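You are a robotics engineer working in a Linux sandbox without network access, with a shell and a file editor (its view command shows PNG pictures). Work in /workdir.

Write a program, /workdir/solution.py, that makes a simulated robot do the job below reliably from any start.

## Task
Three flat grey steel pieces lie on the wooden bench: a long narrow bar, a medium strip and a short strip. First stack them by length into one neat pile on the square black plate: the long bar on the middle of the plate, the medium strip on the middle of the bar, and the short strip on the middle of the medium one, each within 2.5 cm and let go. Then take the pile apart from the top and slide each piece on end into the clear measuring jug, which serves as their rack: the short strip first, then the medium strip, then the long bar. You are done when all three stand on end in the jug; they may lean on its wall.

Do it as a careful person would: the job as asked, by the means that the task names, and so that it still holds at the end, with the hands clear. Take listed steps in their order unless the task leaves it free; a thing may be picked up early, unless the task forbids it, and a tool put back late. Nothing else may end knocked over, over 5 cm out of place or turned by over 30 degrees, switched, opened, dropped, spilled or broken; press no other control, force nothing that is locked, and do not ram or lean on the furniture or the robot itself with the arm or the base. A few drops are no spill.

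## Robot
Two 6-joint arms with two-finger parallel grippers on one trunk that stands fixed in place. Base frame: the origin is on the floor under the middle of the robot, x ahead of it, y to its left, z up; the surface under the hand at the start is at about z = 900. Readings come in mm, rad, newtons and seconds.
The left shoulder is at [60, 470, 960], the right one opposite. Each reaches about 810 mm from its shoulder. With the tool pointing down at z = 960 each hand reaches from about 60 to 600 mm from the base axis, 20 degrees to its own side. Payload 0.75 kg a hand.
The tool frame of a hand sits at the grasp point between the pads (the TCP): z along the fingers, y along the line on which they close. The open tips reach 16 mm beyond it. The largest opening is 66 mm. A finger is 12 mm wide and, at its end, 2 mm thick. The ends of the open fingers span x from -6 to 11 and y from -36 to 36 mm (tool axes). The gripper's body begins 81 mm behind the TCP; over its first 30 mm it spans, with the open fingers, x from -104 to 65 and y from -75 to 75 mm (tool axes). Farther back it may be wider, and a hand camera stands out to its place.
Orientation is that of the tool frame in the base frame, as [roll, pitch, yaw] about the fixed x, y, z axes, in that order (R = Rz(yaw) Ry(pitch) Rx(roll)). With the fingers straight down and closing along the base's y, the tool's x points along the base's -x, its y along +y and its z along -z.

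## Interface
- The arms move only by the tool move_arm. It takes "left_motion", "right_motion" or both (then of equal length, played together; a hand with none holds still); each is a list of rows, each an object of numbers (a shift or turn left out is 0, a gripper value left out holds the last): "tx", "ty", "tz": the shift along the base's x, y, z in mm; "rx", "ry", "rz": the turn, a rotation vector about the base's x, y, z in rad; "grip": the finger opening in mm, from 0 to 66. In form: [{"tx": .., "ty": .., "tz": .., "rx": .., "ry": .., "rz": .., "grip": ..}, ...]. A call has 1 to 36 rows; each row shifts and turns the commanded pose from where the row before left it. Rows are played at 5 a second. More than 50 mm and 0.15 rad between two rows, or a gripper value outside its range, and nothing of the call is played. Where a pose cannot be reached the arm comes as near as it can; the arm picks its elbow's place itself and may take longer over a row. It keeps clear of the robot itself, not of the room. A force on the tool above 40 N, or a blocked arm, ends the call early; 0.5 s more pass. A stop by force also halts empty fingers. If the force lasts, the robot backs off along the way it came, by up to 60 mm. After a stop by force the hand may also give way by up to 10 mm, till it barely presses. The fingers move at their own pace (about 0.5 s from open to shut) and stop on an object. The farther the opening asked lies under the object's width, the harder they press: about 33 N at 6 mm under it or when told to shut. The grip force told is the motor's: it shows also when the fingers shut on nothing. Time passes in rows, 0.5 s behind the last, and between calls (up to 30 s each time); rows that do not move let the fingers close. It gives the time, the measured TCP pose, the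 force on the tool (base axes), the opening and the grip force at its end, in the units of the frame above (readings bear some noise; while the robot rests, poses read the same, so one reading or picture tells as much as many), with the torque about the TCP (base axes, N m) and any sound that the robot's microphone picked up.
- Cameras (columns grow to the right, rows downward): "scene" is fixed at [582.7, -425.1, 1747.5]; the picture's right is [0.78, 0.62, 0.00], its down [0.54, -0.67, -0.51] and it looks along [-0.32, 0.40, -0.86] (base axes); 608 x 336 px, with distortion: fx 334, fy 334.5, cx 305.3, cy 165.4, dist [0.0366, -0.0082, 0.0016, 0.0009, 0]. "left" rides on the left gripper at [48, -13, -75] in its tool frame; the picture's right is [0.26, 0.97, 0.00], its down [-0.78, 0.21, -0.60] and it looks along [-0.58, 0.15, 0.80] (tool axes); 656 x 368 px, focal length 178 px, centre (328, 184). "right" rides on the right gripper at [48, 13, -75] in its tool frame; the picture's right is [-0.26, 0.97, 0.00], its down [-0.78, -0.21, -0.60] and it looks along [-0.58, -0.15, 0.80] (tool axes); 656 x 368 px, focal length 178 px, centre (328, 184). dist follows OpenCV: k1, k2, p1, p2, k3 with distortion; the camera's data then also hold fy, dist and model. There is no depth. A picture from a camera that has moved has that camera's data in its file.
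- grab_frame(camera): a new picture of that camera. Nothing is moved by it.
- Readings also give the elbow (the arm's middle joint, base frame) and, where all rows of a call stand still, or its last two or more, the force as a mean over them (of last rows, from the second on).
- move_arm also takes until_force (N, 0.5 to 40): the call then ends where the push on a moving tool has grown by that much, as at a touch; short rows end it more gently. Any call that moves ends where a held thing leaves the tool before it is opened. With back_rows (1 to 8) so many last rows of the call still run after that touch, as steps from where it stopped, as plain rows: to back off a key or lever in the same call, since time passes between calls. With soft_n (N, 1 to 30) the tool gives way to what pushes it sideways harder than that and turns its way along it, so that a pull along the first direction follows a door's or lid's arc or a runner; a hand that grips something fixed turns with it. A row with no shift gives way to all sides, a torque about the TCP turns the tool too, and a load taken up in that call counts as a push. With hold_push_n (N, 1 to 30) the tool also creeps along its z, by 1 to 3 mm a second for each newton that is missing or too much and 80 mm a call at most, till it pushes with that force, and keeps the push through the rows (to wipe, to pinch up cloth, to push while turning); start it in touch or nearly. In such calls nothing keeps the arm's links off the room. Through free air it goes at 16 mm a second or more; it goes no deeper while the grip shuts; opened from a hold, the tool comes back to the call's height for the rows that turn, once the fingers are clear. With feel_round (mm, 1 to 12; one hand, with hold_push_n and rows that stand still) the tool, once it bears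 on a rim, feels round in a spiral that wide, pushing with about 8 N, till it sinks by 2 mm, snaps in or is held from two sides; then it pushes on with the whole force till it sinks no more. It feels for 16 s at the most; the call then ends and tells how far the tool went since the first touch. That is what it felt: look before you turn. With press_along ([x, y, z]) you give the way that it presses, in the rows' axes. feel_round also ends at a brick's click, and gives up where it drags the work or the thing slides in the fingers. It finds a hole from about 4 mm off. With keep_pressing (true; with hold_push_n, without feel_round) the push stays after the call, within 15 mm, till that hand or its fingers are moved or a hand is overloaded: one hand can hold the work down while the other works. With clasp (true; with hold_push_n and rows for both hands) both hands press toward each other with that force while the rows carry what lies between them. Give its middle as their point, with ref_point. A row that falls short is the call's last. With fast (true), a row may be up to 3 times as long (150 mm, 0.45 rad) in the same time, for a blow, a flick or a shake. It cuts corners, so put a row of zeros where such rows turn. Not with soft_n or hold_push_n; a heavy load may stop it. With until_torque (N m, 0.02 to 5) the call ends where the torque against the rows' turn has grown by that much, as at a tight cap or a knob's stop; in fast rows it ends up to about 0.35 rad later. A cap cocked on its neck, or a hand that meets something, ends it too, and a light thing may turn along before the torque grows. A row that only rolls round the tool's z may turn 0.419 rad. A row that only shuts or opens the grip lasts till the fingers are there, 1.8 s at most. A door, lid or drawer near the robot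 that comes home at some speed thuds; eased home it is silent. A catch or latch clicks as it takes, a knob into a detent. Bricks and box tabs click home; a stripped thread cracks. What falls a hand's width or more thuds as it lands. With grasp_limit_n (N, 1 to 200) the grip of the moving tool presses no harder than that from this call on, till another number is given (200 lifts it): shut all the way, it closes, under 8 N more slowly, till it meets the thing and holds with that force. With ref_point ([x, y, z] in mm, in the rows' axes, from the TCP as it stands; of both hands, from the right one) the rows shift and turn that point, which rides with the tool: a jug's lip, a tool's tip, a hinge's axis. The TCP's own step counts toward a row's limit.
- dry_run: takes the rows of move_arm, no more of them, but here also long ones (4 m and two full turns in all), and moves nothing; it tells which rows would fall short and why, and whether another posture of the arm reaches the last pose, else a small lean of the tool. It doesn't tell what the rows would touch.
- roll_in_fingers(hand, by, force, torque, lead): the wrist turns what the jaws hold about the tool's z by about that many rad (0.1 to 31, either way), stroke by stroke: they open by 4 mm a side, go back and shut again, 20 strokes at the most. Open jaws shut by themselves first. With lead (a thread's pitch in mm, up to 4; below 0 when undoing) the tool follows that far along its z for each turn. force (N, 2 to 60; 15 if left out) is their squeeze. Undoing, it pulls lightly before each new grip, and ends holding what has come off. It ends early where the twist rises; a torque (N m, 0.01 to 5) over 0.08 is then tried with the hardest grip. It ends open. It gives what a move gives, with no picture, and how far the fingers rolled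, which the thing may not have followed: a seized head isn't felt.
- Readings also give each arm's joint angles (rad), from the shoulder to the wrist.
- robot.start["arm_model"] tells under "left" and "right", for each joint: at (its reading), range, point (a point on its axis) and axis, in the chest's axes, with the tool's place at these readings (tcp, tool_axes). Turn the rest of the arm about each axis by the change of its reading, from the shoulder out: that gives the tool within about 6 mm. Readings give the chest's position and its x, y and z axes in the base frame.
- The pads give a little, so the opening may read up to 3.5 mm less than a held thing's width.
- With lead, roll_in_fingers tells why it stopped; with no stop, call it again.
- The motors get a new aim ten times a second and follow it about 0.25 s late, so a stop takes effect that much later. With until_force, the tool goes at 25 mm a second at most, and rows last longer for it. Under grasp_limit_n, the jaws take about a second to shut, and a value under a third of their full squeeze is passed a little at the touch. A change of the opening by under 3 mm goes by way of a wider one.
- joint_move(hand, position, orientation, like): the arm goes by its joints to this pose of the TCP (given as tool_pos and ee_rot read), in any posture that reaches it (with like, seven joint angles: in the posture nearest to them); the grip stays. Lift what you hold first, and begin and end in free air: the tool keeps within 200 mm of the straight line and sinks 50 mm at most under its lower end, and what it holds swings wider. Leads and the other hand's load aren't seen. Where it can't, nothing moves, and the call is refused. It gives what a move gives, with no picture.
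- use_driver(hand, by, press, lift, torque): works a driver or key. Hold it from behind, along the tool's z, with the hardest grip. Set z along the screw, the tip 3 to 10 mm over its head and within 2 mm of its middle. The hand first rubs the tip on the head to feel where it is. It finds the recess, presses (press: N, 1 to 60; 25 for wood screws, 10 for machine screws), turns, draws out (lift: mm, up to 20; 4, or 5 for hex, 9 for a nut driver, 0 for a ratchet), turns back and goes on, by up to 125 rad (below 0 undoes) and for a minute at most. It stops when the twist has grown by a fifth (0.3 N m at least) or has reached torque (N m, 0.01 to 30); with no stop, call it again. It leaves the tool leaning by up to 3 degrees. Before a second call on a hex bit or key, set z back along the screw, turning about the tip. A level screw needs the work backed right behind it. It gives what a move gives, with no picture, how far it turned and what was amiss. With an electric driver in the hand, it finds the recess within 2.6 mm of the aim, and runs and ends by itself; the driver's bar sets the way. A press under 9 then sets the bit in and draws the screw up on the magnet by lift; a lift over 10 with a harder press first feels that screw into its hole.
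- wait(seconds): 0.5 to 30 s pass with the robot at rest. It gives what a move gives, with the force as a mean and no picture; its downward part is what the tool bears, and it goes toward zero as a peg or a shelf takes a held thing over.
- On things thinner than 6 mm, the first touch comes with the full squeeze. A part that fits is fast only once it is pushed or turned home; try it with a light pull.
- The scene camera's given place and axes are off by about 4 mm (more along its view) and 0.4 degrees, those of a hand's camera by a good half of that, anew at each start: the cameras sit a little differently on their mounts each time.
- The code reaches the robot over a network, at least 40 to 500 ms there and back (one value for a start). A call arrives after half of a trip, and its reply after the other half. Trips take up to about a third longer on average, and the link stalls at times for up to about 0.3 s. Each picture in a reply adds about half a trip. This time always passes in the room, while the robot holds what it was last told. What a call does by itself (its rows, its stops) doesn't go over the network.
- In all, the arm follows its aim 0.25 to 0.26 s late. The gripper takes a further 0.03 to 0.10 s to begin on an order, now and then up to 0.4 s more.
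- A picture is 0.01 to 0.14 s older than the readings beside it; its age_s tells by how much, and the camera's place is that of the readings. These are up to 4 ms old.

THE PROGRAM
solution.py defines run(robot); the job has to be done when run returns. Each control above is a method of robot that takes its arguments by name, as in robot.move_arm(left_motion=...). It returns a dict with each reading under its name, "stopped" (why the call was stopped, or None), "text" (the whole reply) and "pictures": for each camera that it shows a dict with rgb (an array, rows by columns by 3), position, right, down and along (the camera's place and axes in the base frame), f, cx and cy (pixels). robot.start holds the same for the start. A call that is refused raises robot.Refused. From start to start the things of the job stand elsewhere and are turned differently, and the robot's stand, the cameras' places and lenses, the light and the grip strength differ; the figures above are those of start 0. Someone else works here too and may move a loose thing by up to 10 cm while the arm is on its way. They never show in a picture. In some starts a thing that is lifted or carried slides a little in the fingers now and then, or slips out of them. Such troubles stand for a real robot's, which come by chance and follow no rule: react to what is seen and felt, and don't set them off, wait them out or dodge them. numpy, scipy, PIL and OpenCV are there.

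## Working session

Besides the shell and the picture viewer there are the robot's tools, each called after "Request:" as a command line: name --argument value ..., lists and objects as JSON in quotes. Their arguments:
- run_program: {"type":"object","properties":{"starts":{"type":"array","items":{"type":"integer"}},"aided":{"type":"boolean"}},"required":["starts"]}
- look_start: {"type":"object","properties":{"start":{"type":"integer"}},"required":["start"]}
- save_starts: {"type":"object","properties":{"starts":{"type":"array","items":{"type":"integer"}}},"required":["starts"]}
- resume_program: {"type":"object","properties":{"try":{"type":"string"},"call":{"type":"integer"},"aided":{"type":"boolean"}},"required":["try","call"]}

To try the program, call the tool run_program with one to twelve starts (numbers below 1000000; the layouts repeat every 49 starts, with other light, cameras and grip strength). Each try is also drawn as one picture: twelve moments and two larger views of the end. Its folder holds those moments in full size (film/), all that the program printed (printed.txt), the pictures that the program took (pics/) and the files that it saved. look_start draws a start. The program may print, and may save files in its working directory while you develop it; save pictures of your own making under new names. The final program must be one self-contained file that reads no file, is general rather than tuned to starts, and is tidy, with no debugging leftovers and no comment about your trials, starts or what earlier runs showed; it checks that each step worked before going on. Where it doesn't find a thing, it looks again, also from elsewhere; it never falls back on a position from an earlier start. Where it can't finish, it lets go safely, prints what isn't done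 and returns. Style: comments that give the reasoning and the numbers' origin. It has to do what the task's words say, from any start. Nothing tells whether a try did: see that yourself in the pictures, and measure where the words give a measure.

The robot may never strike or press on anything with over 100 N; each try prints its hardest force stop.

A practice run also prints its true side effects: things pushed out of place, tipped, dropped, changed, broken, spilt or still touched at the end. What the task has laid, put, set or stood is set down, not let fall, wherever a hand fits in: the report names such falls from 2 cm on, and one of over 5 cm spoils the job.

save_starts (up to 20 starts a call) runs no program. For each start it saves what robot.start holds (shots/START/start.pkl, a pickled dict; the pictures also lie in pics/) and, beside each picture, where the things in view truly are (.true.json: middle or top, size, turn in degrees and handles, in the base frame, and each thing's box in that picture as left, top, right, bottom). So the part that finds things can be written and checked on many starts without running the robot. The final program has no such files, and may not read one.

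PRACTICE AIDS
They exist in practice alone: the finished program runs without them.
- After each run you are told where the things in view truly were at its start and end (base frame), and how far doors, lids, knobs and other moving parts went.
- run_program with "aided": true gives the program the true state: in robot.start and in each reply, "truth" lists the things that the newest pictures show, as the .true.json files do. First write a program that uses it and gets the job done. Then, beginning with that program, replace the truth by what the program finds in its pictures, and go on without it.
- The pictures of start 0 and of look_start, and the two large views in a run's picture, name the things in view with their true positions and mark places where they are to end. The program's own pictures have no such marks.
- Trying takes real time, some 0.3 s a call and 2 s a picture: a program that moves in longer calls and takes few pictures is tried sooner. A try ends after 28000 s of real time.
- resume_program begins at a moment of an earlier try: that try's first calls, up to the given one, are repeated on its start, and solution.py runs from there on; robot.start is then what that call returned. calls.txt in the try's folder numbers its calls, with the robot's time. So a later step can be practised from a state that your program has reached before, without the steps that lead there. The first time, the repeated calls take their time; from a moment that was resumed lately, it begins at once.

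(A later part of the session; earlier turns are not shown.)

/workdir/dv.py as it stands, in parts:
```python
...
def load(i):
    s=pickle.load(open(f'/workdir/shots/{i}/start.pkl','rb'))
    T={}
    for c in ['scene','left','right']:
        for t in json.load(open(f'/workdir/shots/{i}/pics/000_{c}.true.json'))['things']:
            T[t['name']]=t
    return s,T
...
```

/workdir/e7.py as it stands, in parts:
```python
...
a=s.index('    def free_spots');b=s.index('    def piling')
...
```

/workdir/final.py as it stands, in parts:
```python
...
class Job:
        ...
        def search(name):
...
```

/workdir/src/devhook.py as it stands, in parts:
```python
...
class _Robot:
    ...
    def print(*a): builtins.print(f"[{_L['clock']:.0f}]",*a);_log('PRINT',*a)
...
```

```bash
cd /workdir; ls runs/042_start44 runs/042_start44/film; cat runs/042_start44/printed.txt | tail -30; cat sl.py; cat src/scen.py; tail -60 runs/042_start44/log.txt | cut -c1-260
```

```text
runs/042_start44:
calls.txt
film
film.png
log.pkl
log.txt
pics
printed.txt
solution.py

runs/042_start44/film:
00_0s.png
01_42s.png
02_77s.png
03_133s.png
04_180s.png
05_280s.png
06_381s.png
07_523s.png
08_607s.png
09_706s.png
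10_788s.png
11_890s.png
[122] Trying again: TEST 1 long bar side 79 along 15 yaw 36.
[215] Trying again: the medium strip has slipped out of the fingers.
[299] Trying again: TEST 2 medium strip side 37 along -20 yaw -5.
[411] Trying again: TEST 3 short strip side -3 along -2 yaw 2.
[465] Trying again: TEST 4 short strip from the arc 4 side 14.
[514] Trying again: TEST 5 short strip from the arc 6 side -58.
[639] Trying again: TEST 6 medium strip from the arc 6 side -26.
[697] Trying again: TEST 7 medium strip from the arc 4 side -36.
[888] Done: the pile was built, and all three pieces stand in the jug.
END ('lon', 180, 1045.0, 46) ('med', 124, 904.0, 5) ('sho', 127, 904.0, 8)
calls 766 looks 77 cpu 39
"""short log: python sl.py RUN [from call] [to call] [piece]"""
import sys,re
a,b=(int(sys.argv[2]),int(sys.argv[3])) if len(sys.argv)>3 else (0,99999);skip=False
for l in open(sys.argv[1]+'/log.txt'):
    m=re.match(r'\[ *(\d+)',l)
    if m and not a<=int(m[1])<=b: continue
    if 'PROBE' in l: skip=True
    if 'SEEDED' in l: skip=False
    if skip or re.search(r'free_hands|take_stock|grip \(66|travel .*\[ ?\d+\. +-?560\. 1180',l): continue
    l=re.sub(r'(jug|pla)\[[^\]]*\] ?|H\d+ |np.float64|conf ','',l);l=re.sub(r' +',' ',l).replace('[ ','[').replace(' ]',']')
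    if len(sys.argv)>4:
        for n in('lon','med','sho'):
            if n not in sys.argv[4]: l=re.sub(r'(<[^>]*>)?'+n+r'\[[^\]]*\] ?','',l)
    print(l.rstrip()[:230])


# ---- practice scenarios (not part of the final file): pieces are let go askew over the pile
_S=dict(left={BAR:N_BAR,MEDIUM:N_MED,SHORT:N_SHO},up={SHORT:N_UP,MEDIUM:N_UP,BAR:0},pending=None,rng=None)
def _rng(job):
    if _S['rng'] is None: _S['rng']=np.random.default_rng(int(abs(job.robot.start['left_tool_pos'][0])*10)+SEED)
    return _S['rng']
def _drop(job,hand,why):
    n=hand.held.name;c=(hand.pose@hand.held.frame)[:3,3];hand.held=None
    hand.grip(OPEN);hand.call([{},{}]);hand.slide(25*UP);hand.grip(0);job.world.lose(n,c);_S['pending']=n
    _S['k']=_S.get('k',0)+1
    raise Stuck(f"TEST {_S['k']} {n} {why}")
_put0=Job.put
def _put(job,hand,aim,watched=()):
    n=hand.held.name;r=_rng(job)
    if watched and _S['left'][n]>0:
        _S['left'][n]-=1;w=job.world
        for _ in range(40):
            a=aim();side=r.choice([-1,1])*(r.uniform(55,85) if n==BAR else r.uniform(9,42) if n==MEDIUM else r.uniform(12,50));along=r.normal()*28;yaw=r.normal()*(10 if r.random()<.7 else 45)*DEG
            if n==SHORT and not _S['left'][n]: side,along,yaw=r.normal(size=3)*[2,8,2*DEG]
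            p=a+heading(a[2])*along+heading(a[2]+np.pi/2)*side+UP*yaw
            P=np.array([w.lying_frame(n,q,np.array([job.planner.pile_height(n)+12,0,0])) for q in(p,p+UP*np.pi)])@np.linalg.inv(hand.held.frame)
            c=job.planner.hovering(hand.side,P,OPEN,hand.held)
            if c.min()<60:
                g=P[c.argmin()];hand.travel(backed_off(g,35));hand.slide(35*g[:3,2]);_drop(job,hand,f'side {side:.0f} along {along:.0f} yaw {yaw/DEG:.0f}')
    return _put0(job,hand,aim,watched)
Job.put=_put
_up0=Job.stand_up
def _up(job,hand,swing):
    n=hand.held.name;r=_rng(job)
    if job.pile_was_built and _S['up'][n]>0:
        _S['up'][n]-=1;arc=job.planner.lift(hand.side,n,hand.pose,swing)[:r.integers(3,7)];side=r.uniform(-60,60)
        hand.play(arc);T=shifted(hand.pose,hand.pose[:3,1]*side)
        if job.planner.cost(hand.side,T,OPEN)>30: side=-side
        hand.slide(hand.pose[:3,1]*side);hand.held=hand.held.swung(yaw_and_tilt(hand.pose)[1]-1.1);_drop(job,hand,f'from the arc {len(arc)} side {side:.0f}')
    return _up0(job,hand,swing)
Job.stand_up=_up
_ts0=Job.take_stock
def _ts(job):
    n,_S['pending']=_S['pending'],None;w=job.world
    n=n or next((m for m in PIECES if m not in w.lying and m not in job.racked and w.place(m).any()),None)
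    if n and COLLECT:
        job.use(None);_log('PROBE',n);job.overview([]);_L['looks'][-1]['probe']=n
        for k,(side,view) in zip(range(3),job.planner.lookouts(n)):
            job.use(side).travel(view);job.hands[side].look([]);_L['looks'][-1]['probe']=n
        if job.inspect(side,w.place(n),[],[]) is not None: _L['looks'][-1]['probe']=n
        off=(w.place(PLATE)-_tplace(PLATE))*[1,1,0]
        for m in [m for m in w.flat_things([PLATE,n])]+[n]:
            if m==n or length((w.place(m)-_tplace(m)-off)[:2])>5: w.put(m,_tplace(m)+off,3.)
        _log('SEEDED',_errs(w));return
    _ts0(job);_log('STOCK',_errs(w))
Job.take_stock=_ts
_rn0=Job.rack_next
def _rn(job): return len(job.racked)>=RACK or _rn0(job)
Job.rack_next=_rn
[585   687]   look#63 left cam [-0.1  1.   0.8] conf f,med,pla  seen med pla[ 6.3 -2.2 -0.2] jug[ 5.6 -0.7  0. ] lon[ 4.5 -2.4  0.5] <[912.1   0.3  14.2] t13 z912.0>med[ 5.8 -0.9  0.2] H5 0.1s
[586   689]   grip (0, 14.0) -> 49.9
[589   694]   grip (66.0,) -> 65.7
[592   697]   grip (0,) -> 0.1
[592   697] PRINT Trying again: TEST 7 medium strip from the arc 4 side -36.
[592   697] free_hands 
[593   698]   grip (66.0,) -> 66.0
[594   699]   grip (66.0,) -> 65.9
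[594   699] take_stock 
[597   706]   travel left [ 300.  560. 1180.] yt[21. 11.] off [-0.5  0.1 -0.8] room 184 el 81
[598   706]   look#64 scene cam [-0.3 -0.1 -0. ] conf jug,lon,med,pla med=0.89 seen jug,lon,med,pla pla[ 6.3 -2.3 -0.2] jug[ 5.6 -0.8  0. ] lon[ 5.  -2.5 -0. ] <[905.4   1.6   8.3] t0 z906.0>med[ 4.4 -2.6 -0.4] H5 0.2s
[598   706] STOCK pla[ 6.3 -2.3 -0.2] jug[ 5.6 -0.8  0. ] lon[ 5.  -2.5 -0. ] <[905.4   1.6   8.3] t0 z906.0>med[ 4.4 -2.6 -0.4]
[598   706] pick  left medium strip -47.00
[602   716]   travel left [400.  41. 964.] yt[-1. 27.] off [ 1.  -2.  -0.3] room 136 el 51
[603   716]   look#65 left cam [-0.1 -1.1 -0.2] conf f,lon,med,pla  seen med pla[ 6.3 -2.3 -0.2] jug[ 5.7 -0.8  0. ] lon[ 4.6 -2.1  0. ] <[905.4   1.6   8.3] t0 z906.0>med[ 5.1 -2.2 -1. ] H5 0.1s
[606   719]   grip (6,) -> 6.4
[614   725]   lower -> 2.0 off [-1.1 -2.   2.1] el 55
[616   728]   grip (np.float64(66.0),) -> 65.6
[628   737]   lower -> 0.8 off [ 0.1 -0.1  0.9] el 56
[629   737]   look#66 left cam [ 0.1  0.5 -0.3] conf f,lon,med,pla  seen med pla[ 6.3 -2.3 -0.2] jug[ 5.7 -0.7  0. ] lon[ 4.8 -2.1  0.1] <[905.4   1.6   8.3] t9 z906.0>med[ 4.9 -1.1  0.1] H5 0.1s
[630   739]   grip (0, 14.0) -> 50.2
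[630   739] stand_up  left 0.35
[635   745]   gauge#67 ok tilt 35 swing 20->15.3 ahead 48->53.4 above -2.9 true hang 20 err [ 7.  -0.5 -0.2]
[636   747]   grip (0,) -> 49.8 held err [ 6.4 -0.6 -0.4] tilt 70 z [930.0, 1074.0]
[636   747] slide_in  left -0.41
[639   755]   travel left [ 389.  329. 1217.] yt[-23.  15.] off [-2.2  1.9  3.1] room 33 el 55 held err [ 8.2 -0.1  0. ] tilt 89 z [1078.0, 1228.0]
[640   755]   look#68 scene cam [-0.1  0.1 -0.2] conf jug,lon,pla  seen jug pla[ 6.3 -2.3 -0.2] jug[ 5.7 -0.8  0. ] lon[ 4.8 -2.2  0.1] H5 0.0s
[641   755]   gauge#69 ok tilt 16 swing 15->15.9 ahead 53->45.9 above -2.6 true hang 1 err [ 6.9 -0.   7.4]
[668   777]   lower -> 1.6 off [-4.   2.3  3.3] el 85 held err [14.6 -3.8  4.6] tilt 107 z [904.0, 1050.0]
[669   779]   grip (56,) -> 55.7
[672   783] check_rack  left medium strip
[673   784]   grip (66.0,) -> 66.1
[676   788]   travel left [ 300.  560. 1180.] yt[21. 11.] off [ 0.6 -1.9  0.5] room 183 el 80
[677   788]   look#70 scene cam [-0.2  0.  -0. ] conf jug,lon,pla  seen jug pla[ 6.3 -2.3 -0.2] jug[ 5.8 -0.8  0. ] lon[ 4.8 -2.3  0.1] H5 0.0s
[677   788] pick  left long bar -55.00
[680   796]   travel left [406. 120. 970.] yt[-1. 10.] off [-0.6  1.3  1.6] room 71 el 67
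[681   796]   look#71 left cam [-0.6 -1.1  0.4] conf f,jug,lon,pla  seen lon pla[ 6.3 -2.3 -0.2] jug[ 5.8 -0.8  0. ] lon[ 4.7 -2.5  0.1] H5 0.1s
[682   798]   grip (6,) -> 5.8
[690   804]   lower -> 1.0 off [-0.6  1.   1. ] el 70
[692   806]   grip (np.float64(46.0),) -> 45.6
[698   811]   lower -> None off [ 0.3 -0.6  0.4] el 71
[699   811]   look#72 left cam [ 0.3 -0.3  0.6] conf lon,pla  seen lon pla[ 6.3 -2.3 -0.2] jug[ 5.8 -0.7  0. ] lon[ 4.8 -2.4  0.1] H5 0.1s
[700   813]   grip (0, 15.0) -> 29.9
[700   813] stand_up  left 0.35
[705   819]   gauge#73 ok tilt 35 swing 20->13.1 ahead 54->54.9 above -0.8 true hang 21 err [ 6.9 -2.   1.9]
[706   820]   grip (0,) -> 29.6 held err [ 7.1 -1.9  2.6] tilt 69 z [936.0, 1146.0]
[706   820] slide_in  left -0.41
[709   828]   travel left [ 360.  341. 1251.] yt[-23.  23.] off [-1.2  0.5 -0.3] room 20 el 59 held err [ 9.8 -2.9  5. ] tilt 83 z [1068.0, 1288.0]
[710   828]   look#74 scene cam [-0.1  0.   0. ] conf jug,pla  seen jug pla[ 6.4 -2.3 -0.2] jug[ 5.8 -0.8  0. ] H5 0.0s
[711   828]   gauge#75 ok tilt 23 swing 13->-17.2 ahead 55->50.9 above -6.2 true hang 7 err [ 27.7 -10.3  16.3]
[754   875]   lower -> -16.7 off [ -2.    0.7 -16.9] el 54 held err [ 46.4 -19.  -53.2] tilt 180 z [1045.0, 1055.0]
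[755   877]   grip (50,) -> 49.7
[759   882] check_rack  left long bar
[760   883]   grip (66.0,) -> 65.8
[763   888]   travel left [ 300.  560. 1180.] yt[21. 11.] off [-0.4 -0.8 -0.5] room 161 el 81
[764   888]   look#76 scene cam [ 0.  -0.1 -0. ] conf jug,pla  seen jug pla[ 6.4 -2.3 -0.2] jug[ 5.8 -0.8  0. ] H5 0.0s
[764   888] PRINT Done: the pile was built, and all three pieces stand in the jug.
[764   888] free_hands 
[765   889]   grip (66.0,) -> 65.8
[766   890]   grip (66.0,) -> 65.9
```

```bash
cd /workdir; cat lk.py | head -60; grep -n "def gauge" -A48 src/p2.py; ls runs/042_start44/pics | tail -12
```

```text
"""replay logged looks: python lk.py run idx...  (-r: rerun study; -p plain)"""
import sys,pickle,time
exec(open('t1.py').read().split("if __name__")[0]);exec(open('src/p3.py').read())
def world_of(L,snap):
    w=World({h:Arm(h,L['start']) for h in('left','right')});w.__dict__.update(pickle.loads(pickle.dumps(snap)));w.loads={k:held_of(v) for k,v in w.loads.items()};return w
def held_of(t): return None if t is None else Held(*t)
def pic_of(e): return Picture(e['source'],e['data'],e['opening'],held_of(e['held']))
if __name__=='__main__':
    a=[x for x in sys.argv[1:] if not x.startswith('-')];L=pickle.load(open(a[0]+'/log.pkl','rb'));ims=[]
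    for i in map(int,a[1:]):
        e=L['looks'][i];pic=pic_of(e)
        if '-r' in sys.argv and e['kind']=='study':
            w=world_of(L,e['before']);print(i,w.study(pic,e['wanted']),errs(w,e['T']) if e['T'] else '')
        else: w=world_of(L,e.get('after',e['before']));w2=world_of(L,e['before']);w2.prepare(pic)
        im=pic.rgb[:,:,::-1].clip(0,255).astype(np.uint8).copy() if '-p' in sys.argv else show(w,pic)
        cv2.putText(im,str(i),(5,18),0,.6,(0,255,255),2);ims.append(cv2.resize(im,(656,368)))
    cv2.imwrite('dev/a.png',mont(ims,3 if len(ims)>4 else 2))
765:    def gauge(self, picture, held, swings):
766-        """How a piece hangs in the fingers, or None if the picture does not show it."""
767-        name, picture.held = held.name, None
768-        camera, blind = np.linalg.inv(self.tool(picture)) @ self.camera(picture), self.blind(picture, None)
769-        # The hand's camera sees the underside's long edges, and both edges of the end it holds.
770-        under, over = (rectangle(name, [z * SIZE[name][2] / 2] * 4) for z in (-1, 1))
771-        outline = Outline(name, [under[1], under[3], under[2], over[2]], picture.any_edge, 12)
772-        swing, ahead, above = grid(swings, held.ahead + np.arange(-10, 25, 1.5), np.arange(-7.5, 4, 1.5))
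773-        frames = Held(name, swing, ahead, above).frame
774-        middles = outline.points.mean(1)
775-        inner, outer = (picture.pixels(camera, carry(frames, middles + 1.5 * s * outline.outward)) for s in (-1, 1))
776-        contrast = picture.any_edge(sample(picture.rgb, inner), sample(picture.rgb, outer))
777-        best = np.argmax(np.where(sample(blind, inner) + sample(blind, outer) < 0.2, contrast, 0.4).sum(1))
778-
779-        def view(v):
780-            return outline.seen(picture, camera, nudged(Held(name, *v[:3]).frame, [0, v[3], 0, v[4], 0, v[5]]))
781-
782-        def misfit(v):  # in units of the half pixel that an edge is good to, and of the spread
783-            return np.r_[((view(v)[0].mean(1) - goal) * normals).sum(1)[good] / 0.5, (v - prior) / spread]
784-
785-        spread = np.array([0.3, 10, 3, 1, 0.02, 0.02])
786-        fit = prior = np.array([swing[best], ahead[best], above[best], 0, 0, 0])
787-        for reach in (4, 3, 2):
788-            pixels, normals = view(fit)
789-            offsets, strength, shown = picture.snap(pixels, normals, reach, outline.contrast, blind)
790-            shown &= outline.edge != 2
791-            good = shown & (strength > 0.45)
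792-            goal = pixels.mean(1) + offsets[:, None] * normals
793-            fit = least_squares(misfit, fit, x_scale=spread, loss="soft_l1").x
794-        sides = [(good & (outline.edge == k)).sum() for k in (0, 1)]
795-        return Held(name, *fit[:3]) if min(sides) >= 2 and good.sum() > 0.5 * shown.sum() else None
726_left.json
726_left.png
744_left.json
744_left.png
750_left.json
750_left.png
755_scene.json
755_scene.png
756_left.json
756_left.png
810_scene.json
810_scene.png
```

```bash
cd /workdir; cat src/p1.py
```

```text
"""Stack three steel pieces on the plate, then stand them on end in the jug.

Units are mm and rad in the robot's base frame; a pose is a 4 x 4 matrix.

The arms' readings are off by millimetres and degrees, so every picture is used twice: the edges
of the things correct both their places and a model of those errors (class World). All motion is
planned in true poses and turned into readings at the last moment (class Hand).

The pieces are too flat to be gripped from the side and too heavy to be held level by one end.
So each is pinched near one end, that end is raised, and the piece swivels between the fingertips
under its own weight until it hangs; then it is clamped and lowered to the jug's floor.
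"""
import contextlib

import cv2
import numpy as np
from scipy.optimize import least_squares
from scipy.spatial.transform import Rotation

DEG = np.pi / 180
UP = np.array([0.0, 0.0, 1.0])
BENCH = 900.0
# The part of the bench that is searched (x from, x to, y from, y to): all that the arms can reach.
AREA = (230.0, 740.0, -560.0, 600.0)

BAR, MEDIUM, SHORT, PLATE, JUG = "long bar", "medium strip", "short strip", "plate", "jug"
PIECES = (BAR, MEDIUM, SHORT)
THINGS = PIECES + (PLATE, JUG)
# Length, width and thickness.
SIZE = {BAR: (220, 30, 10), MEDIUM: (150, 50, 8), SHORT: (120, 50, 8), PLATE: (140, 140, 6)}
WEIGHT = {name: np.prod(SIZE[name]) * 77e-6 for name in PIECES}  # in N, as steel
# The moment about a shoulder (N m) up to which it lifts: that of the rated payload, half a metre out.
# Beyond it the shoulder still holds and lowers, since then its friction helps.
LIFTS = 13.6
# The jug is a cone; its handle and its spout stand out on opposite sides.
JUG_FLOOR, JUG_RIM, WATER_LEVEL = 904.0, 1045.0, 968.5
FOOT_RADIUS, RIM_RADIUS, WALL, HANDLE_REACH, SPOUT_REACH = 50.5, 60.0, 2.5, 101.0, 72.0
# The middle line of the handle: radius, height and half its width.
HANDLE = np.array([[68, 1035, 12], [77, 1035, 12], [86, 1032, 11], [93, 1025, 10], [96, 1012, 9], [96, 998, 8],
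                   [96, 984, 8], [96, 970, 7], [95, 956, 6], [95, 942, 5]], float)
BEARINGS = np.arange(72) * 5 * DEG

OPEN = 66.0
# Cross-sections of a finger: tool z, x from and to, and from and to outward of the pad's plane.
FINGER = np.array([[16, -2, 8, 0, 2], [-20, -12, 16, 1, 17], [-42, -14, 22, 3, 23],
                   [-55, -17, 28, 5, 26], [-70, -17, 24, 5, 26], [-100, -30, 21, 5, 26]], float)
# The outline of an open fingertip as its own camera sees it: tool x, outward of the pad, tool z.
FINGERTIP = np.array([[15.4, 17.2, -20], [8, 2, 16.2], [8, 0, 16.2], [-1.8, 0, 16.2], [-14.3, 3.3, -20]])


class Stuck(Exception):
    """A step cannot be done as things stand; the text says why."""


# ---------------------------------------------------------------------------------- geometry

def turn(axis, angle):
    """Rotation matrices about axis 0, 1 or 2, for any array of angles."""
    angle = np.asarray(angle, float)
    i, j = (axis + 1) % 3, (axis + 2) % 3
    R = np.zeros(angle.shape + (3, 3))
    R[..., axis, axis] = 1
    R[..., i, i] = R[..., j, j] = np.cos(angle)
    R[..., j, i] = np.sin(angle)
    R[..., i, j] = -R[..., j, i]
    return R


def pose(R, p):
    p = np.asarray(p, float)
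    T = np.zeros(np.broadcast_shapes(R.shape[:-2], p.shape[:-1]) + (4, 4))
    T[..., :3, :3], T[..., :3, 3], T[..., 3, 3] = R, p, 1
    return T


def carry(T, points):
    """Points (k, 3) given in the frames T (..., 4, 4), as (..., k, 3) in the outer frame."""
    return points @ np.swapaxes(T[..., :3, :3], -1, -2) + T[..., None, :3, 3]


def nudged(T, twist):
    """T shifted by twist[:3] and turned about its own origin by twist[3:], in the outer axes."""
    R = cv2.Rodrigues(np.array(twist[3:], float))[0]
    return pose(R @ T[..., :3, :3], T[..., :3, 3] + twist[:3])


def twist_between(start, goal):
    return np.r_[(goal - start)[:3, 3], Rotation.from_matrix(goal[:3, :3] @ start[:3, :3].T).as_rotvec()]


def apart(a, b):
    """How far poses lie from each other; a turn counts as the way of a 200 mm lever."""
    change = a - b
    return np.maximum(length(change[..., :3, 3]), 200 * np.sqrt((change[..., :3, :3] ** 2).sum((-2, -1)) / 2))


def strides(T):
    return apart(T[..., 1:, :, :], T[..., :-1, :, :])


def shifted(T, shift):
    return pose(T[..., :3, :3], T[..., :3, 3] + shift)


def heading(yaw):
    yaw = np.asarray(yaw, float)
    return np.stack([np.cos(yaw), np.sin(yaw), 0 * yaw], -1)


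def wrap(angle, period=2 * np.pi):
    return (angle + period / 2) % period - period / 2


def length(vectors):
    return np.sqrt((np.asarray(vectors) ** 2).sum(-1))


def grid(*axes):
    """All combinations of the values given, as one flat array for each axis."""
    return [a.ravel() for a in np.meshgrid(*[np.asarray(a, float) for a in axes], indexing="ij")]


def block(x, y, z, counts=(2, 2, 2)):
    """Points that fill a box given by its three ranges."""
    return np.stack(grid(*[np.linspace(*r, n) for r, n in zip((x, y, z), counts)]), -1)


def body(name, counts=(2, 2, 2), grown=0.0):
    """Points of a flat thing in its own frame, which lies in its middle with x along it."""
    return block(*[(-s / 2 - grown, s / 2 + grown) for s in SIZE[name]], counts)


def hand_pose(point, yaw, tilt, anchor=(0.0, 0.0, 0.0)):
    """The tool pose that has the tool point `anchor` at `point`.

    The fingers close level and across the heading `yaw`; they point down and, by `tilt`, ahead.
    """
    R = turn(2, yaw) @ turn(1, -np.asarray(tilt)) @ np.diag([-1.0, 1.0, -1.0])
    return pose(R, point - (R @ np.asarray(anchor, float)[..., None])[..., 0])


def yaw_and_tilt(T):
    return np.arctan2(-T[..., 0, 1], T[..., 1, 1]), np.arctan2(-T[..., 2, 0], -T[..., 2, 2])


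def finger_sections(opening, side):
    """The corners of one finger's cross-sections, in the tool frame."""
    return np.array([[[x, side * (opening / 2 + y), z] for x in (x0, x1) for y in (y0, y1)]
                     for z, x0, x1, y0, y1 in FINGER])


def tip_height(T):
    """The height of the fingertips' lowest corner."""
    return carry(T, FINGERTIP[2:4])[..., 2].min(-1)


class Arm:
    """The kinematics of an arm: waist, rise of the upper arm, elbow, roll, wrist bend, spin."""

    TOOL_ON_LINK = np.array([[0.0, 0, 1], [0, 1, 0], [-1, 0, 0]])

    def __init__(self, side, start):
        model = start["arm_model"][side]
        points = np.array(model["point"], float)
        self.side = side
        self.shoulder = points[1] + start["chest position"]
        self.upper, self.fore = length(points[3] - points[1]), length(points[5] - points[3])
        self.hand = length(np.array(model["tcp"]) - points[5])
        self.mount = np.linalg.inv(self.reading(start)) @ camera_pose(start["pictures"][side])

    def reading(self, reply):
        R = Rotation.from_euler("xyz", reply[self.side + "_ee_rot"]).as_matrix()
        return pose(R, reply[self.side + "_tool_pos"])

    def bearing(self, point):
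        return np.arctan2(point[..., 1] - self.shoulder[1], point[..., 0] - self.shoulder[0])

    def wrist(self, T):
        return T[..., :3, 3] - self.hand * T[..., :3, 2]

    def elbow(self, q):
        return self.shoulder + self.upper * (turn(2, q[..., 0]) @ turn(1, -q[..., 1]))[..., 0]

    def burden(self, T, load):
        """The moment about the shoulder in N m, with the arm's 2.6 kg lumped at elbow, wrist and tool."""
        q = self.joints(T)
        moment = sum(weight * (point - self.shoulder) for weight, point in (
            (10.6, self.elbow(q)), (10.6, self.wrist(T)), (4.5 + np.asarray(load)[..., None], T[..., :3, 3])))
        return (moment * heading(q[..., 0])).sum(-1) / 1000

    def joints(self, T):
        """Joint angles for tool poses; a wrist out of reach gives a straight elbow."""
        to_wrist = self.wrist(T) - self.shoulder
        span, a, b = length(to_wrist), self.upper, self.fore
        waist = np.arctan2(to_wrist[..., 1], to_wrist[..., 0])
        rise = (np.arcsin(to_wrist[..., 2] / span)
                + np.arccos(np.clip((a * a + span ** 2 - b * b) / (2 * a * span), -1, 1)))
        elbow = np.arccos(np.clip((span ** 2 - a * a - b * b) / (2 * a * b), -1, 1))
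        M = turn(1, rise - elbow) @ turn(2, -waist) @ T[..., :3, :3] @ self.TOOL_ON_LINK.T
        return np.stack([waist, rise, elbow, np.arctan2(M[..., 1, 0], -M[..., 2, 0]),
                         np.arccos(np.clip(M[..., 0, 0], -1, 1)),
                         np.arctan2(M[..., 0, 1], M[..., 0, 2])], -1)

    def tool(self, q):
        fore = turn(2, q[..., 0]) @ turn(1, q[..., 2] - q[..., 1])
        link = fore @ turn(0, q[..., 3]) @ turn(1, q[..., 4]) @ turn(0, q[..., 5])
        return pose(link @ self.TOOL_ON_LINK,
                    self.elbow(q) + self.fore * fore[..., 0] + self.hand * link[..., 0])


def camera_pose(data):
    left, _, right = np.linalg.svd(np.array([data["right"], data["down"], data["along"]], float).T)
    return pose(left @ right, data["position"])


class Held:
    """A piece between the fingertips, which leaves it three freedoms in the pads' plane.

    `swing` is the angle from the fingers' direction to the piece's far end, toward the camera's
    side; `ahead` and `above` place the piece's middle from the fingertips, along it and across it.
    """

    TIPS = np.array([5.0, 0.0, 13.0])

    def __init__(self, name, swing, ahead, above):
        self.name, self.swing, self.ahead, self.above = name, swing, ahead, above
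        along = np.stack([np.sin(swing), 0 * swing, np.cos(swing)], -1)
        normal = np.stack([-np.cos(swing), 0 * swing, np.sin(swing)], -1)
        axes = np.stack([along, np.cross(normal, along), normal], -1)
        self.frame = pose(axes, self.TIPS + along * np.asarray(ahead)[..., None]
                          + normal * np.asarray(above)[..., None])

    @classmethod
    def between(cls, name, tool, piece):
        """The hold of fingers at the pose `tool` on a piece at the pose `piece`."""
        relative = np.linalg.inv(tool) @ piece
        along = relative[:3, 0] * np.sign(relative[1, 1])
        offset = relative[:3, 3] - cls.TIPS
        return cls(name, np.arctan2(along[0], along[2]), offset @ along, offset @ relative[:3, 2])

    def swung(self, swing):
        return Held(self.name, swing, self.ahead, self.above)

    @property
    def hangs(self):
        return self.ahead > 20 and self.swing > -40 * DEG

    @property
    def foot(self):
        """The middle of the far end, in the tool frame."""
        return self.frame[:3, 3] + self.frame[:3, 0] * SIZE[self.name][0] / 2
```

```bash
cd /workdir; export OMP_NUM_THREADS=1; python - <<'E'
import pickle,cv2,numpy as np
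L=pickle.load(open('runs/042_start44/log.pkl','rb'))
ims=[]
for i in (73,75):
    e=L['looks'][i];print(e.keys(),e['held'])
    ims.append(cv2.resize(e['data']['rgb'][:,:,::-1].astype(np.uint8),None,fx=1.4,fy=1.4,interpolation=cv2.INTER_CUBIC))
cv2.imwrite('dev/a.png',np.vstack(ims))
E
cat src/devhook.py
```

```text
dict_keys(['kind', 'source', 'data', 'opening', 'held', 'before', 'T', 'call']) ('long bar', 0.3434102569459611, 54.06819918386825, 0.013775028710186982)
dict_keys(['kind', 'source', 'data', 'opening', 'held', 'before', 'T', 'call']) ('long bar', 0.2281249969432393, 54.853447518711114, -0.7854572014288433)


# ---- practice logging (not part of the final file)
import pickle as _pk, time as _tm, traceback as _tb, copy as _cp
np.set_printoptions(precision=1, suppress=True, linewidth=220)
_TN={BAR:'sawn flat bar',MEDIUM:'long butt strip',SHORT:'short butt strip',PLATE:'scaly cover plate',JUG:'water jug'}
_L=dict(calls=[],looks=[],lines=[],T={},clock=0.,job=None)
def _log(*a): _L['lines'].append(f"[{len(_L['calls']):3d} {_L['clock']:5.0f}] "+' '.join(str(x) for x in a))
def _tplace(n):
    t=_L['T'][_TN[n]];c=np.array(t['centre'],float);a=np.radians(t['yaw'])
    if n==JUG:c=c-14.5*heading(a)
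    return np.array([c[0],c[1],a])
def _errs(w):
    return ' '.join((f'<{w.lying[n]*[1,1/DEG,1/DEG]} t{_L["T"][_TN[n]]["tilt"]} z{_L["T"][_TN[n]]["centre"][2]-SIZE[n][2]/2}>' if n in PIECES and (abs(w.lying[n][1:]).max()>.01 or _L['T'][_TN[n]]['tilt']>1) else '')+f"{n[:3]}{(lambda d:np.r_[d[:2],wrap(d[2],np.pi/(2 if n==PLATE else 1))/DEG*(n!=JUG)])(w.place(n)-_tplace(n))}" for n in w.lying if _TN[n] in _L['T'])
class _Robot:
    def __init__(s,r): 
        s._r=r;s.start=r.start;s.Refused=r.Refused;s._note(r.start)
        for c in('scene','left','right'):
            if c not in s.start.setdefault('pictures',{}): s.start['pictures'][c]=s.grab_frame(camera=c)['pictures'][c]
    def _note(s,rep):
        for t in rep.get('truth') or []: _L['T'][t['name']]=t
        _L['clock']=rep.get('clock',_L['clock'])
    def __getattr__(s,k):
        def f(**kw):
            rep=getattr(s._r,k)(**kw);s._note(rep)
            _L['calls'].append((k,kw,{a:b for a,b in rep.items() if a not in('pictures',)}))
            if rep.get('stopped'): _log('STOPPED',rep['stopped'][:90])
            return rep
        return f
def _snap(w):
    c=_cp.copy(w);c.loads={k:_hd(v) for k,v in w.loads.items()};return _pk.loads(_pk.dumps({k:v for k,v in c.__dict__.items() if k not in('arms','album')}))
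def _hd(h): return None if h is None else (h.name,float(h.swing),float(h.ahead),float(h.above))
_pi=Picture.__init__
def _pinit(s,source,data,opening=OPEN,held=None): _pi(s,source,data,opening,held);s.data=dict(data)
Picture.__init__=_pinit
_st,_rl,_ga,_rf=World.study,World.relocate,World.gauge,World.refine
def _study(w,pic,wanted):
    e=dict(kind='study',source=pic.source,data=pic.data,opening=pic.opening,held=_hd(pic.held),wanted=list(wanted),before=_snap(w),T=dict(_L['T']),call=len(_L['calls']));_L['looks'].append(e)
    _L['sc']=[];_L['found']={};t0=_tm.process_time();c0=w.camera(pic);seen=_st(w,pic,wanted);e['after']=_snap(w)
    _log(f"  look#{len(_L['looks'])-1}",pic.source,'cam',(w.camera(pic)-c0)[:3,3],'conf',','.join(sorted((n or 'f')[:3] for n in _L['found'])),' '.join(_L['sc']),'seen',','.join(sorted(n[:3] for n in seen)),_errs(w),'H%d'%w.handle_bearings().sum(),'%.1fs'%(_tm.process_time()-t0))
    return seen
def _relocate(w,pic,n):
    r=_rl(w,pic,n);d=w.place(n)-r[1];_L['sc'].append(f"{n[:3]}={r[0]:.2f}"+(f"/{length(d[:2]):.0f}" if n in w.lying else ''));return r
def _refine(w,pic,st):
    f=_rf(w,pic,st);_L['found']=f;return f
def _gauge(w,pic,held,sw):
    _L['looks'].append(dict(kind='gauge',source=pic.source,data=pic.data,opening=pic.opening,held=_hd(held),before=_snap(w),T=dict(_L['T']),call=len(_L['calls'])))
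    h=_ga(w,pic,held,sw);T=w.tool(pic);t=_L['T'].get(_TN[held.name]);g=h or held
    _log(f"  gauge#{len(_L['looks'])-1} {'ok' if h else 'FAILED'} tilt {yaw_and_tilt(T)[1]/DEG:.0f} swing {held.swing/DEG:.0f}->{g.swing/DEG:.1f} ahead {held.ahead:.0f}->{g.ahead:.1f} above {g.above:.1f}",*(('true hang',round(90-t['tilt'],1),'err',(T@g.frame)[:3,3]-t['centre']) if t else ()))
    return h
World.study,World.relocate,World.gauge,World.refine=_study,_relocate,_gauge,_refine
def _short(x):
    if isinstance(x,Hand): return x.side
    if isinstance(x,np.ndarray) and x.shape==(4,4): return f"{np.round(x[:3,3])} yt{np.round(np.array(yaw_and_tilt(x))/DEG)}"
    if callable(x) or isinstance(x,np.ndarray) and x.size>4: return ''
    if isinstance(x,float): return f'{x:.2f}'
    return str(x)
def _wrap(cls,name,after=None):
    f=getattr(cls,name)
    def g(s,*a,**k):
        if after is None: _log(name,getattr(s,'side',''),*map(_short,a))
        r=f(s,*a,**k)
        if after: _log(after(s,a,r))
        return r
    setattr(cls,name,g)
for _n in('pick','put','stand_up','lay_down','slide_in','check_rack','drag','take_stock','let_go','free_hands'): _wrap(Job,_n)
def _true(s):
    t=s.held and _L['T'].get(_TN[s.held.name]);return f" held err {(s.pose@s.held.frame)[:3,3]-t['centre']} tilt {t['tilt']} z {t['foot_top_z']}" if t else ''
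_wrap(Hand,'travel',lambda s,a,r:f"  travel {s.side} {_short(a[0])} off {(s.pose-a[0])[:3,3]} room {s.planner.room(s.side,s.pose,s.width,s.held):.0f} el {s.angles[2]/DEG:.0f}"+_true(s))
_wrap(Hand,'lower',lambda s,a,r:f"  lower -> {r if r is None else round(r,1)} off {(s.pose-a[0](0.))[:3,3]} el {s.angles[2]/DEG:.0f}"+_true(s))
_wrap(Hand,'grip',lambda s,a,r:f"  grip {a} -> {s.width}"+_true(s))
_wrap(Planner,'relay',lambda s,a,r:f"  relay? {a[0]} {[_short(x) for x in r[:4]]}")
_wrap(World,'search_heap',lambda s,a,r:f"  heap {a[0]} {r[0]:.2f}/{len(s.album)}"+(f" {r[1]*[1,1,1/DEG]} {r[2]*[1,1/DEG,1/DEG]}" if r[0]>-99 else ''))
_wrap(World,'untangle',lambda s,a,r:f"  untangle {r} {_errs(s)}")
_wrap(Job,'choose_racking',lambda s,a,r:f"racking {r[0]} {r[1]/DEG:.0f}")
_run=run
def run(robot):
    import builtins
    global print
    def print(*a): builtins.print(f"[{_L['clock']:.0f}]",*a);_log('PRINT',*a)
    t0=_tm.process_time()
    try: _run(_Robot(robot))
    except Exception: print(_tb.format_exc())
    finally:
        if _L['T']: builtins.print('END',*[(n[:3],_L['T'][_TN[n]]['tilt'],_L['T'][_TN[n]]['foot_top_z'][0],int(length((np.array(_L['T'][_TN[n]]['centre'])-_tplace(JUG))[:2]))) for n in PIECES])
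        builtins.print('calls',len(_L['calls']),'looks',len(_L['looks']),'cpu %.0f'%(_tm.process_time()-t0))
        open('log.txt','w').write('\n'.join(_L['lines'])+'\n')
        _pk.dump(dict(start={k:v for k,v in robot.start.items()},calls=_L['calls'],looks=_L['looks']),open('log.pkl','wb'))
```

View /workdir/dev/a.png

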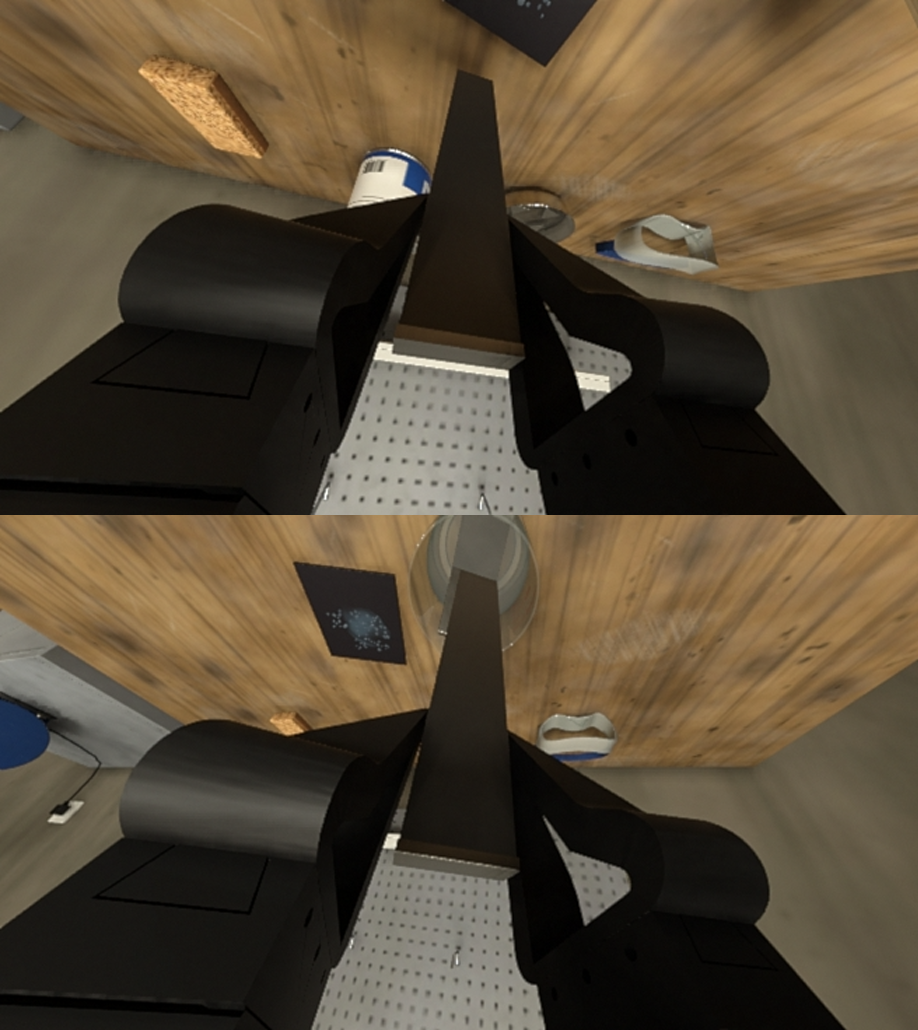

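```bash
cd /workdir; python - <<'E'
import glob,re,numpy as np
rows=[];low=[]
for f in sorted(glob.glob('runs/*/log.txt')):
    if int(f[5:8])<20: continue
    ctx=None
    for l in open(f):
        m=re.search(r'\] (stand_up|slide_in|lay_down|pick|put|check_rack|take_stock)',l)
        if m: ctx=m[1]
        m=re.search(r'gauge#(\d+) (\w+) tilt (-?\d+) swing (-?\d+)->(-?[\d.]+) ahead (\d+)->([\d.]+) above (-?[\d.]+)',l)
        if m: rows.append((f[5:-8],ctx,int(m[1]),m[2],float(m[5])-float(m[4]),float(m[7])-float(m[6]),float(m[8]),float(m[5])))
        m=re.search(r'lower -> (\S+)',l)
        if m and ctx=='slide_in': low.append((f[5:-8],None if m[1]=='None' else float(m[1])))
for c in('stand_up','slide_in'):
    r=[x for x in rows if x[1]==c];d=np.array([x[4:] for x in r]);print(c,len(r),sum(x[3]!='ok' for x in r));print(np.percentile(d,[0,1,5,25,50,75,95,99,100],axis=0).round(1).T)
for x in rows:
    if x[1]=='slide_in' and (abs(x[4])>7 or x[3]!='ok' or abs(x[5])>8): print(x[:4],np.round(x[4:],1))
print()
for x in rows:
    if x[1]=='stand_up' and (abs(x[4])>18 or x[3]!='ok'): print(x[:4],np.round(x[4:],1))
v=np.array([x[1] for x in low if x[1] is not None]);print(len(low),len(v),np.percentile(v,[0,1,5,25,50,75,95,99,100]));print([x for x in low if x[1] is None or not -8<x[1]<12])
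E
grep -n "class Outline" -B16 -A40 src/p2.py; grep -n "def snap" -A32 src/p2.py; grep -n "def any_edge" -A8 src/p2.py;  grep -n "def blind" -A40 src/p2.py
```

```text
stand_up 186 8
[[-17.6 -15.3 -12.8  -9.3  -4.6  -1.8   3.1   7.5  13. ]
 [ -6.1  -4.2  -1.9   0.3   2.1   4.8   9.2  16.   16.3]
 [-11.4  -9.6  -5.6  -4.   -2.9  -1.6   0.3   2.3   4.1]
 [  3.7   5.2  10.8  19.8  32.2  42.   58.2  68.7  69. ]]
slide_in 122 10
[[-30.2  -1.8  -1.1  -0.3   0.5   1.1   2.5   8.4  17. ]
 [-12.5 -10.1  -4.1  -0.6  -0.1   0.8   4.1   7.5   8.9]
 [-12.4  -9.8  -7.3  -4.5  -3.2  -2.1  -0.1   3.    3.5]
 [-17.2  13.5  14.8  20.4  35.7  43.9  56.7  64.4  72. ]]
('028_start107', 'slide_in', 37, 'ok') [  0.  -12.5  -3.9  16. ]
('028_start99', 'slide_in', 33, 'FAILED') [ 0.1 -0.4 -2.5 20.1]
('034_start142', 'slide_in', 39, 'FAILED') [-0.1 -0.2 -3.5 15.9]
('034_start148', 'slide_in', 30, 'ok') [ 1.  -8.9 -4.1 17. ]
('034_start150', 'slide_in', 24, 'FAILED') [-0.2  0.  -4.9 14.8]
('034_start154', 'slide_in', 33, 'FAILED') [-0.3 -0.5 -4.6 18.7]
('034_start154', 'slide_in', 39, 'FAILED') [-0.4  0.2 -1.7 18.6]
('034_start157', 'slide_in', 30, 'FAILED') [-0.2  0.1 -3.5 18.8]
('034_start168', 'slide_in', 25, 'ok') [  0.2  -8.9 -10.   51.2]
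('034_start181', 'slide_in', 44, 'ok') [ 3.1  8.9 -5.1 44.1]
('034_start193', 'slide_in', 31, 'FAILED') [-0.3  0.  -0.7 16.7]
('035_start152', 'slide_in', 33, 'FAILED') [ 0.4  0.4 -5.2 14.4]
('035_start167', 'slide_in', 38, 'ok') [ 9.2 -1.1 -3.4 42.2]
('035_start169', 'slide_in', 24, 'FAILED') [ 0.4  0.1 -3.6 17.4]
('035_start170', 'slide_in', 33, 'ok') [  0.5 -10.4  -4.4  14.5]
('042_start17', 'slide_in', 78, 'ok') [17.   1.3 -8.9 72. ]
('042_start44', 'slide_in', 75, 'ok') [-30.2  -4.1  -6.2 -17.2]
('042_start9', 'slide_in', 66, 'FAILED') [ 0.3 -0.3 -2.6 19.3]

('028_start137', 'stand_up', 39, 'FAILED') [ 0.3  0.3 -1.1 68.3]
('028_start137', 'stand_up', 44, 'FAILED') [-0.3  0.5 -1.  68.7]
('028_start137', 'stand_up', 49, 'FAILED') [-0.1 -0.1 -1.2 68.9]
('028_start137', 'stand_up', 54, 'FAILED') [ 0.   0.3 -0.8 69. ]
('028_start137', 'stand_up', 60, 'FAILED') [ 0.2  0.  -1.  68.2]
('028_start137', 'stand_up', 65, 'FAILED') [ 0.5  0.5 -0.9 68.5]
('042_start17', 'stand_up', 47, 'FAILED') [ 0.3 -0.4 -2.6 58.3]
('042_start17', 'stand_up', 76, 'FAILED') [ 0.   0.   1.5 55. ]
118 118 [-16.7    -8.345  -5.63   -0.7     3.95    8.775  15.46   22.045  25.   ]
[('020_start36', 20.8), ('028_start115', 12.1), ('034_start137', 17.3), ('034_start168', 15.4), ('034_start168', 15.8), ('035_start152', 13.7), ('035_start165', 13.5), ('035_start166', 19.8), ('035_start167', 13.0), ('035_start167', 22.3), ('035_start167', 25.0), ('035_start185', 15.2), ('042_start17', 13.0), ('042_start2', -8.6), ('042_start44', -16.7)]
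106-        rows, near = np.arange(len(pixels))[:, None], slice(8, -8)
107-        # First by the kind of edge, 1.5 px to either side; of equal ones the nearest wins.
108-        strength = np.where(hidden[:, 4:-12] | hidden[:, 12:-4], 0,
109-                            contrast(profile[:, 5:-11], profile[:, 11:-5]))
110-        smooth = cv2.blur(strength.astype(np.float32), (3, 1))
111-        best = 8 + np.argmax(smooth - 0.2 * np.abs(offsets[near]) / reach, 1)[:, None]
112-        # Then to a part of a pixel, where the colour changes fastest from the one side's to the other's.
113-        mix = np.stack([profile.mean(-1), 2 * (profile[..., 0] - profile[..., 2])], -1)
114-        change = mix[rows, best + 5] - mix[rows, best - 5]
115-        around = best + np.arange(-3, 4)
116-        slope = ((mix[rows, around + 1] - mix[rows, around - 1]) * change).sum(-1)
117-        weight = np.maximum(slope - 0.5 * slope.max(1, keepdims=True), 0) + 1e-9
118-        return ((weight * offsets[around]).sum(1) / weight.sum(1), strength[rows, best - 8][:, 0],
119-                ~hidden[:, len(offsets) // 2 - 5:len(offsets) // 2 + 6].any(1))
120-
121-
122:class Outline:
123-    """Short stretches of a thing's edges, in the thing's own frame."""
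124-
125-    def __init__(self, name, lines, contrast, step):
126-        """`lines` holds each edge's two ends and a direction out of the thing."""
127-        self.name, self.contrast = name, contrast
128-        points, outward, edge = [], [], []
129-        for index, (a, b, out) in enumerate(lines):
130-            count = max(1, round(length(b - a) / step))
131-            shares = np.linspace(0, 1, 4 * count + 4)[2:-2].reshape(count, 4, 1)
132-            points.append(a + shares * (b - a))
133-            outward += [out] * count
134-            edge += [index] * count
135-        self.points, self.outward, self.edge = np.concatenate(points), np.array(outward), np.array(edge)
136-
137-    def seen(self, picture, camera, frame):
138-        """The stretches' pixels and their outward normals in the picture."""
139-        points = carry(frame, self.points)
140-        pixels = picture.pixels(camera, points)
141-        along = pixels[:, -1] - pixels[:, 0]
142-        normals = along[:, ::-1] * [-1, 1] / (length(along)[:, None] + 1e-9)
143-        out = picture.pixels(camera, points[:, 0] + self.outward @ frame[:3, :3].T) - pixels[:, 0]
144-        return pixels, normals * np.sign((out * normals).sum(1))[:, None]
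145-
146-
147-def rectangle(name, heights):
148-    """The four edges of a flat thing, far end first, at the given heights in its frame."""
149-    half = np.array(SIZE[name]) / 2
150-    lines = []
151-    for out, z in zip(heading(np.arange(4) * np.pi / 2), heights):
152-        middle, across = out * half + UP * z, np.cross(UP, out) * half
153-        lines.append((middle - across, middle + across, out))
154-    return lines
155-
156-
157-def around(place, reach):
158-    return place[0] - reach, place[0] + reach, place[1] - reach, place[1] + reach
159-
160-
161-def remoteness(points):
162-    """What a find loses at the bench's edges and back, where a tin or goggles can score up to 0.9."""
96:    def snap(self, pixels, normals, reach, contrast, blind):
97-        """Find short edges near where they are expected, along their normals.
98-
99-        `pixels` (n, k, 2) lie along each edge. Returns each edge's offset in pixels, its contrast,
100-        and whether it is in view.
101-        """
102-        offsets = np.arange(-reach - 4, reach + 4.01, 0.5)
103-        probes = pixels[:, None] + offsets[:, None, None] * normals[:, None, None]
104-        profile = sample(self.rgb, probes).mean(2)
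105-        hidden = sample(blind, probes).max(2) > 0.2
106-        rows, near = np.arange(len(pixels))[:, None], slice(8, -8)
107-        # First by the kind of edge, 1.5 px to either side; of equal ones the nearest wins.
108-        strength = np.where(hidden[:, 4:-12] | hidden[:, 12:-4], 0,
109-                            contrast(profile[:, 5:-11], profile[:, 11:-5]))
110-        smooth = cv2.blur(strength.astype(np.float32), (3, 1))
111-        best = 8 + np.argmax(smooth - 0.2 * np.abs(offsets[near]) / reach, 1)[:, None]
112-        # Then to a part of a pixel, where the colour changes fastest from the one side's to the other's.
113-        mix = np.stack([profile.mean(-1), 2 * (profile[..., 0] - profile[..., 2])], -1)
114-        change = mix[rows, best + 5] - mix[rows, best - 5]
115-        around = best + np.arange(-3, 4)
116-        slope = ((mix[rows, around + 1] - mix[rows, around - 1]) * change).sum(-1)
117-        weight = np.maximum(slope - 0.5 * slope.max(1, keepdims=True), 0) + 1e-9
118-        return ((weight * offsets[around]).sum(1) / weight.sum(1), strength[rows, best - 8][:, 0],
119-                ~hidden[:, len(offsets) // 2 - 5:len(offsets) // 2 + 6].any(1))
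120-
121-
122-class Outline:
123-    """Short stretches of a thing's edges, in the thing's own frame."""
124-
125-    def __init__(self, name, lines, contrast, step):
126-        """`lines` holds each edge's two ends and a direction out of the thing."""
127-        self.name, self.contrast = name, contrast
128-        points, outward, edge = [], [], []
93:    def any_edge(inner, outer):
94-        return np.clip(np.hypot(shade(outer) - shade(inner), tint(outer) - tint(inner)) / 0.3, 0, 1)
95-
96-    def snap(self, pixels, normals, reach, contrast, blind):
97-        """Find short edges near where they are expected, along their normals.
98-
99-        `pixels` (n, k, 2) lie along each edge. Returns each edge's offset in pixels, its contrast,
100-        and whether it is in view.
101-        """
54:    def blind(self, camera, shapes, margin):
55-        """1 on the picture's border and within `margin` pixels of the convex shapes, else 0."""
56-        mask = np.zeros(self.rgb.shape[:2], np.uint8)
57-        for points in shapes:
58-            if ((points - camera[:3, 3]) @ camera[:3, 2]).max() > 0:
59-                cv2.fillConvexPoly(mask, cv2.convexHull(self.pixels(camera, points).astype(np.int32)), 1)
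60-        mask = cv2.dilate(mask, np.ones((2 * margin + 1,) * 2, np.uint8))
61-        mask[:2] = mask[-2:] = mask[:, :2] = mask[:, -2:] = 1
62-        return mask.astype(np.float32)
63-
64-    def foreground(self):
65-        """Convex shapes of the fingers and their load, in the tool frame."""
66-        fingers = [finger_sections(self.opening, side) for side in (-1, 1)]
67-        shapes = [np.concatenate(pair) for sections in fingers for pair in zip(sections, sections[1:])]
68-        return shapes + ([carry(self.held.frame, body(self.held.name, (12, 2, 2), 2.0))] if self.held else [])
69-
70-    def grey(self, rgb):
71-        """0 for wood, 1 for steel, water and the plate.
72-
73-        Steel may look anything from dark to white, but its tint stays 0.35 to 0.7 under the wood's,
74-        whatever the light's colour.
75-        """
76-        return np.clip((self.wood - tint(rgb) - 0.14) / 0.2, 0, 1)
77-
78-    def grey_edge(self, inner, outer):
79-        """1 where something grey ends, either on wood or on another shade of grey."""
80-        a, b = self.grey(inner), self.grey(outer)
81-        return a - b + a * b * 0.8 * np.clip(np.abs(shade(outer) - shade(inner)) / 0.25, 0, 1)
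82-
83-    @staticmethod
84-    def water_edge(inner, outer):
85-        """Glass greys the wood a little and water more, so any rise of the tint counts."""
86-        return np.clip((tint(outer) - tint(inner)) / 0.15, -1, 1)
87-
88-    @staticmethod
89-    def black_edge(inner, outer):
90-        return np.clip((shade(outer) - shade(inner)) / 0.8, 0, 1) * (inner.mean(-1) < 70)
91-
92-    @staticmethod
93-    def any_edge(inner, outer):
94-        return np.clip(np.hypot(shade(outer) - shade(inner), tint(outer) - tint(inner)) / 0.3, 0, 1)
--
347:    def blind(self, picture, name, state=None):
348-        """Where in the picture the robot or other things may hide the named thing."""
349-        camera = self.camera(picture, state)
350-        shapes = [shape for side, reading in self.readings.items() if side != picture.source
351-                  for shape in self.arm_shapes(side, self.true_pose(side, reading))]
352-        if picture.source != "scene":
353-            tool = self.tool(picture, state)
354-            shapes += [carry(tool, shape) for shape in picture.foreground()]
355-        mask = picture.blind(camera, shapes, 4)
356-        shapes = []
357-        if name != JUG and JUG in self.lying:
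358-            shapes.append(carry(self.frame(JUG, state), np.concatenate(
359-                [ring(jug_radius(z), z) for z in (BENCH, self.jug_content)])))
360-        if name == JUG:
361-            shapes += [carry(self.frame(other, state), body(other)) for other in self.flat_things()]
362-        shapes += [carry(self.frame(other, state), body(other)) for other in self.lying_on(name)]
363-        return np.maximum(mask, picture.blind(camera, shapes, 1))
364-
365-    def backdrop(self, picture, camera, name):
366-        """What the picture would show without the named thing: 0 for wood, 1 for the plate, more for each piece."""
367-        labels = np.zeros(picture.rgb.shape[:2], np.float32)
368-        for other in self.flat_things([name]):
369-            corners = np.round(8 * picture.pixels(camera, carry(self.frame(other), body(other)))).astype(np.int32)
370-            cv2.fillConvexPoly(labels, cv2.convexHull(corners), 1 if other == PLATE else 2 + PIECES.index(other), 8, 3)
371-        return labels
372-
373-    def outline(self, picture, name):
374-        eye = np.linalg.inv(self.frame(name))[:3] @ self.camera(picture)[:, 3]
375-        if name == JUG:
376-            points, out = water_outline(eye, 24)
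377-            tangents = np.cross(UP, out) * 12
378-            return Outline(name, list(zip(points - tangents, points + tangents, out)), picture.water_edge, 24)
379-        # A piece's sides mirror the wood, so its top ends the grey; the plate is dark all over.
380-        top = SIZE[name][2] / 2
381-        heights = [-top if name == PLATE and (eye - a) @ out > 0 else top
382-                   for a, _, out in rectangle(name, [top] * 4)]
383-        return Outline(name, rectangle(name, heights), picture.grey_edge, 20)
384-
385-    @staticmethod
386-    def fingertips(picture):
387-        lines = []
```

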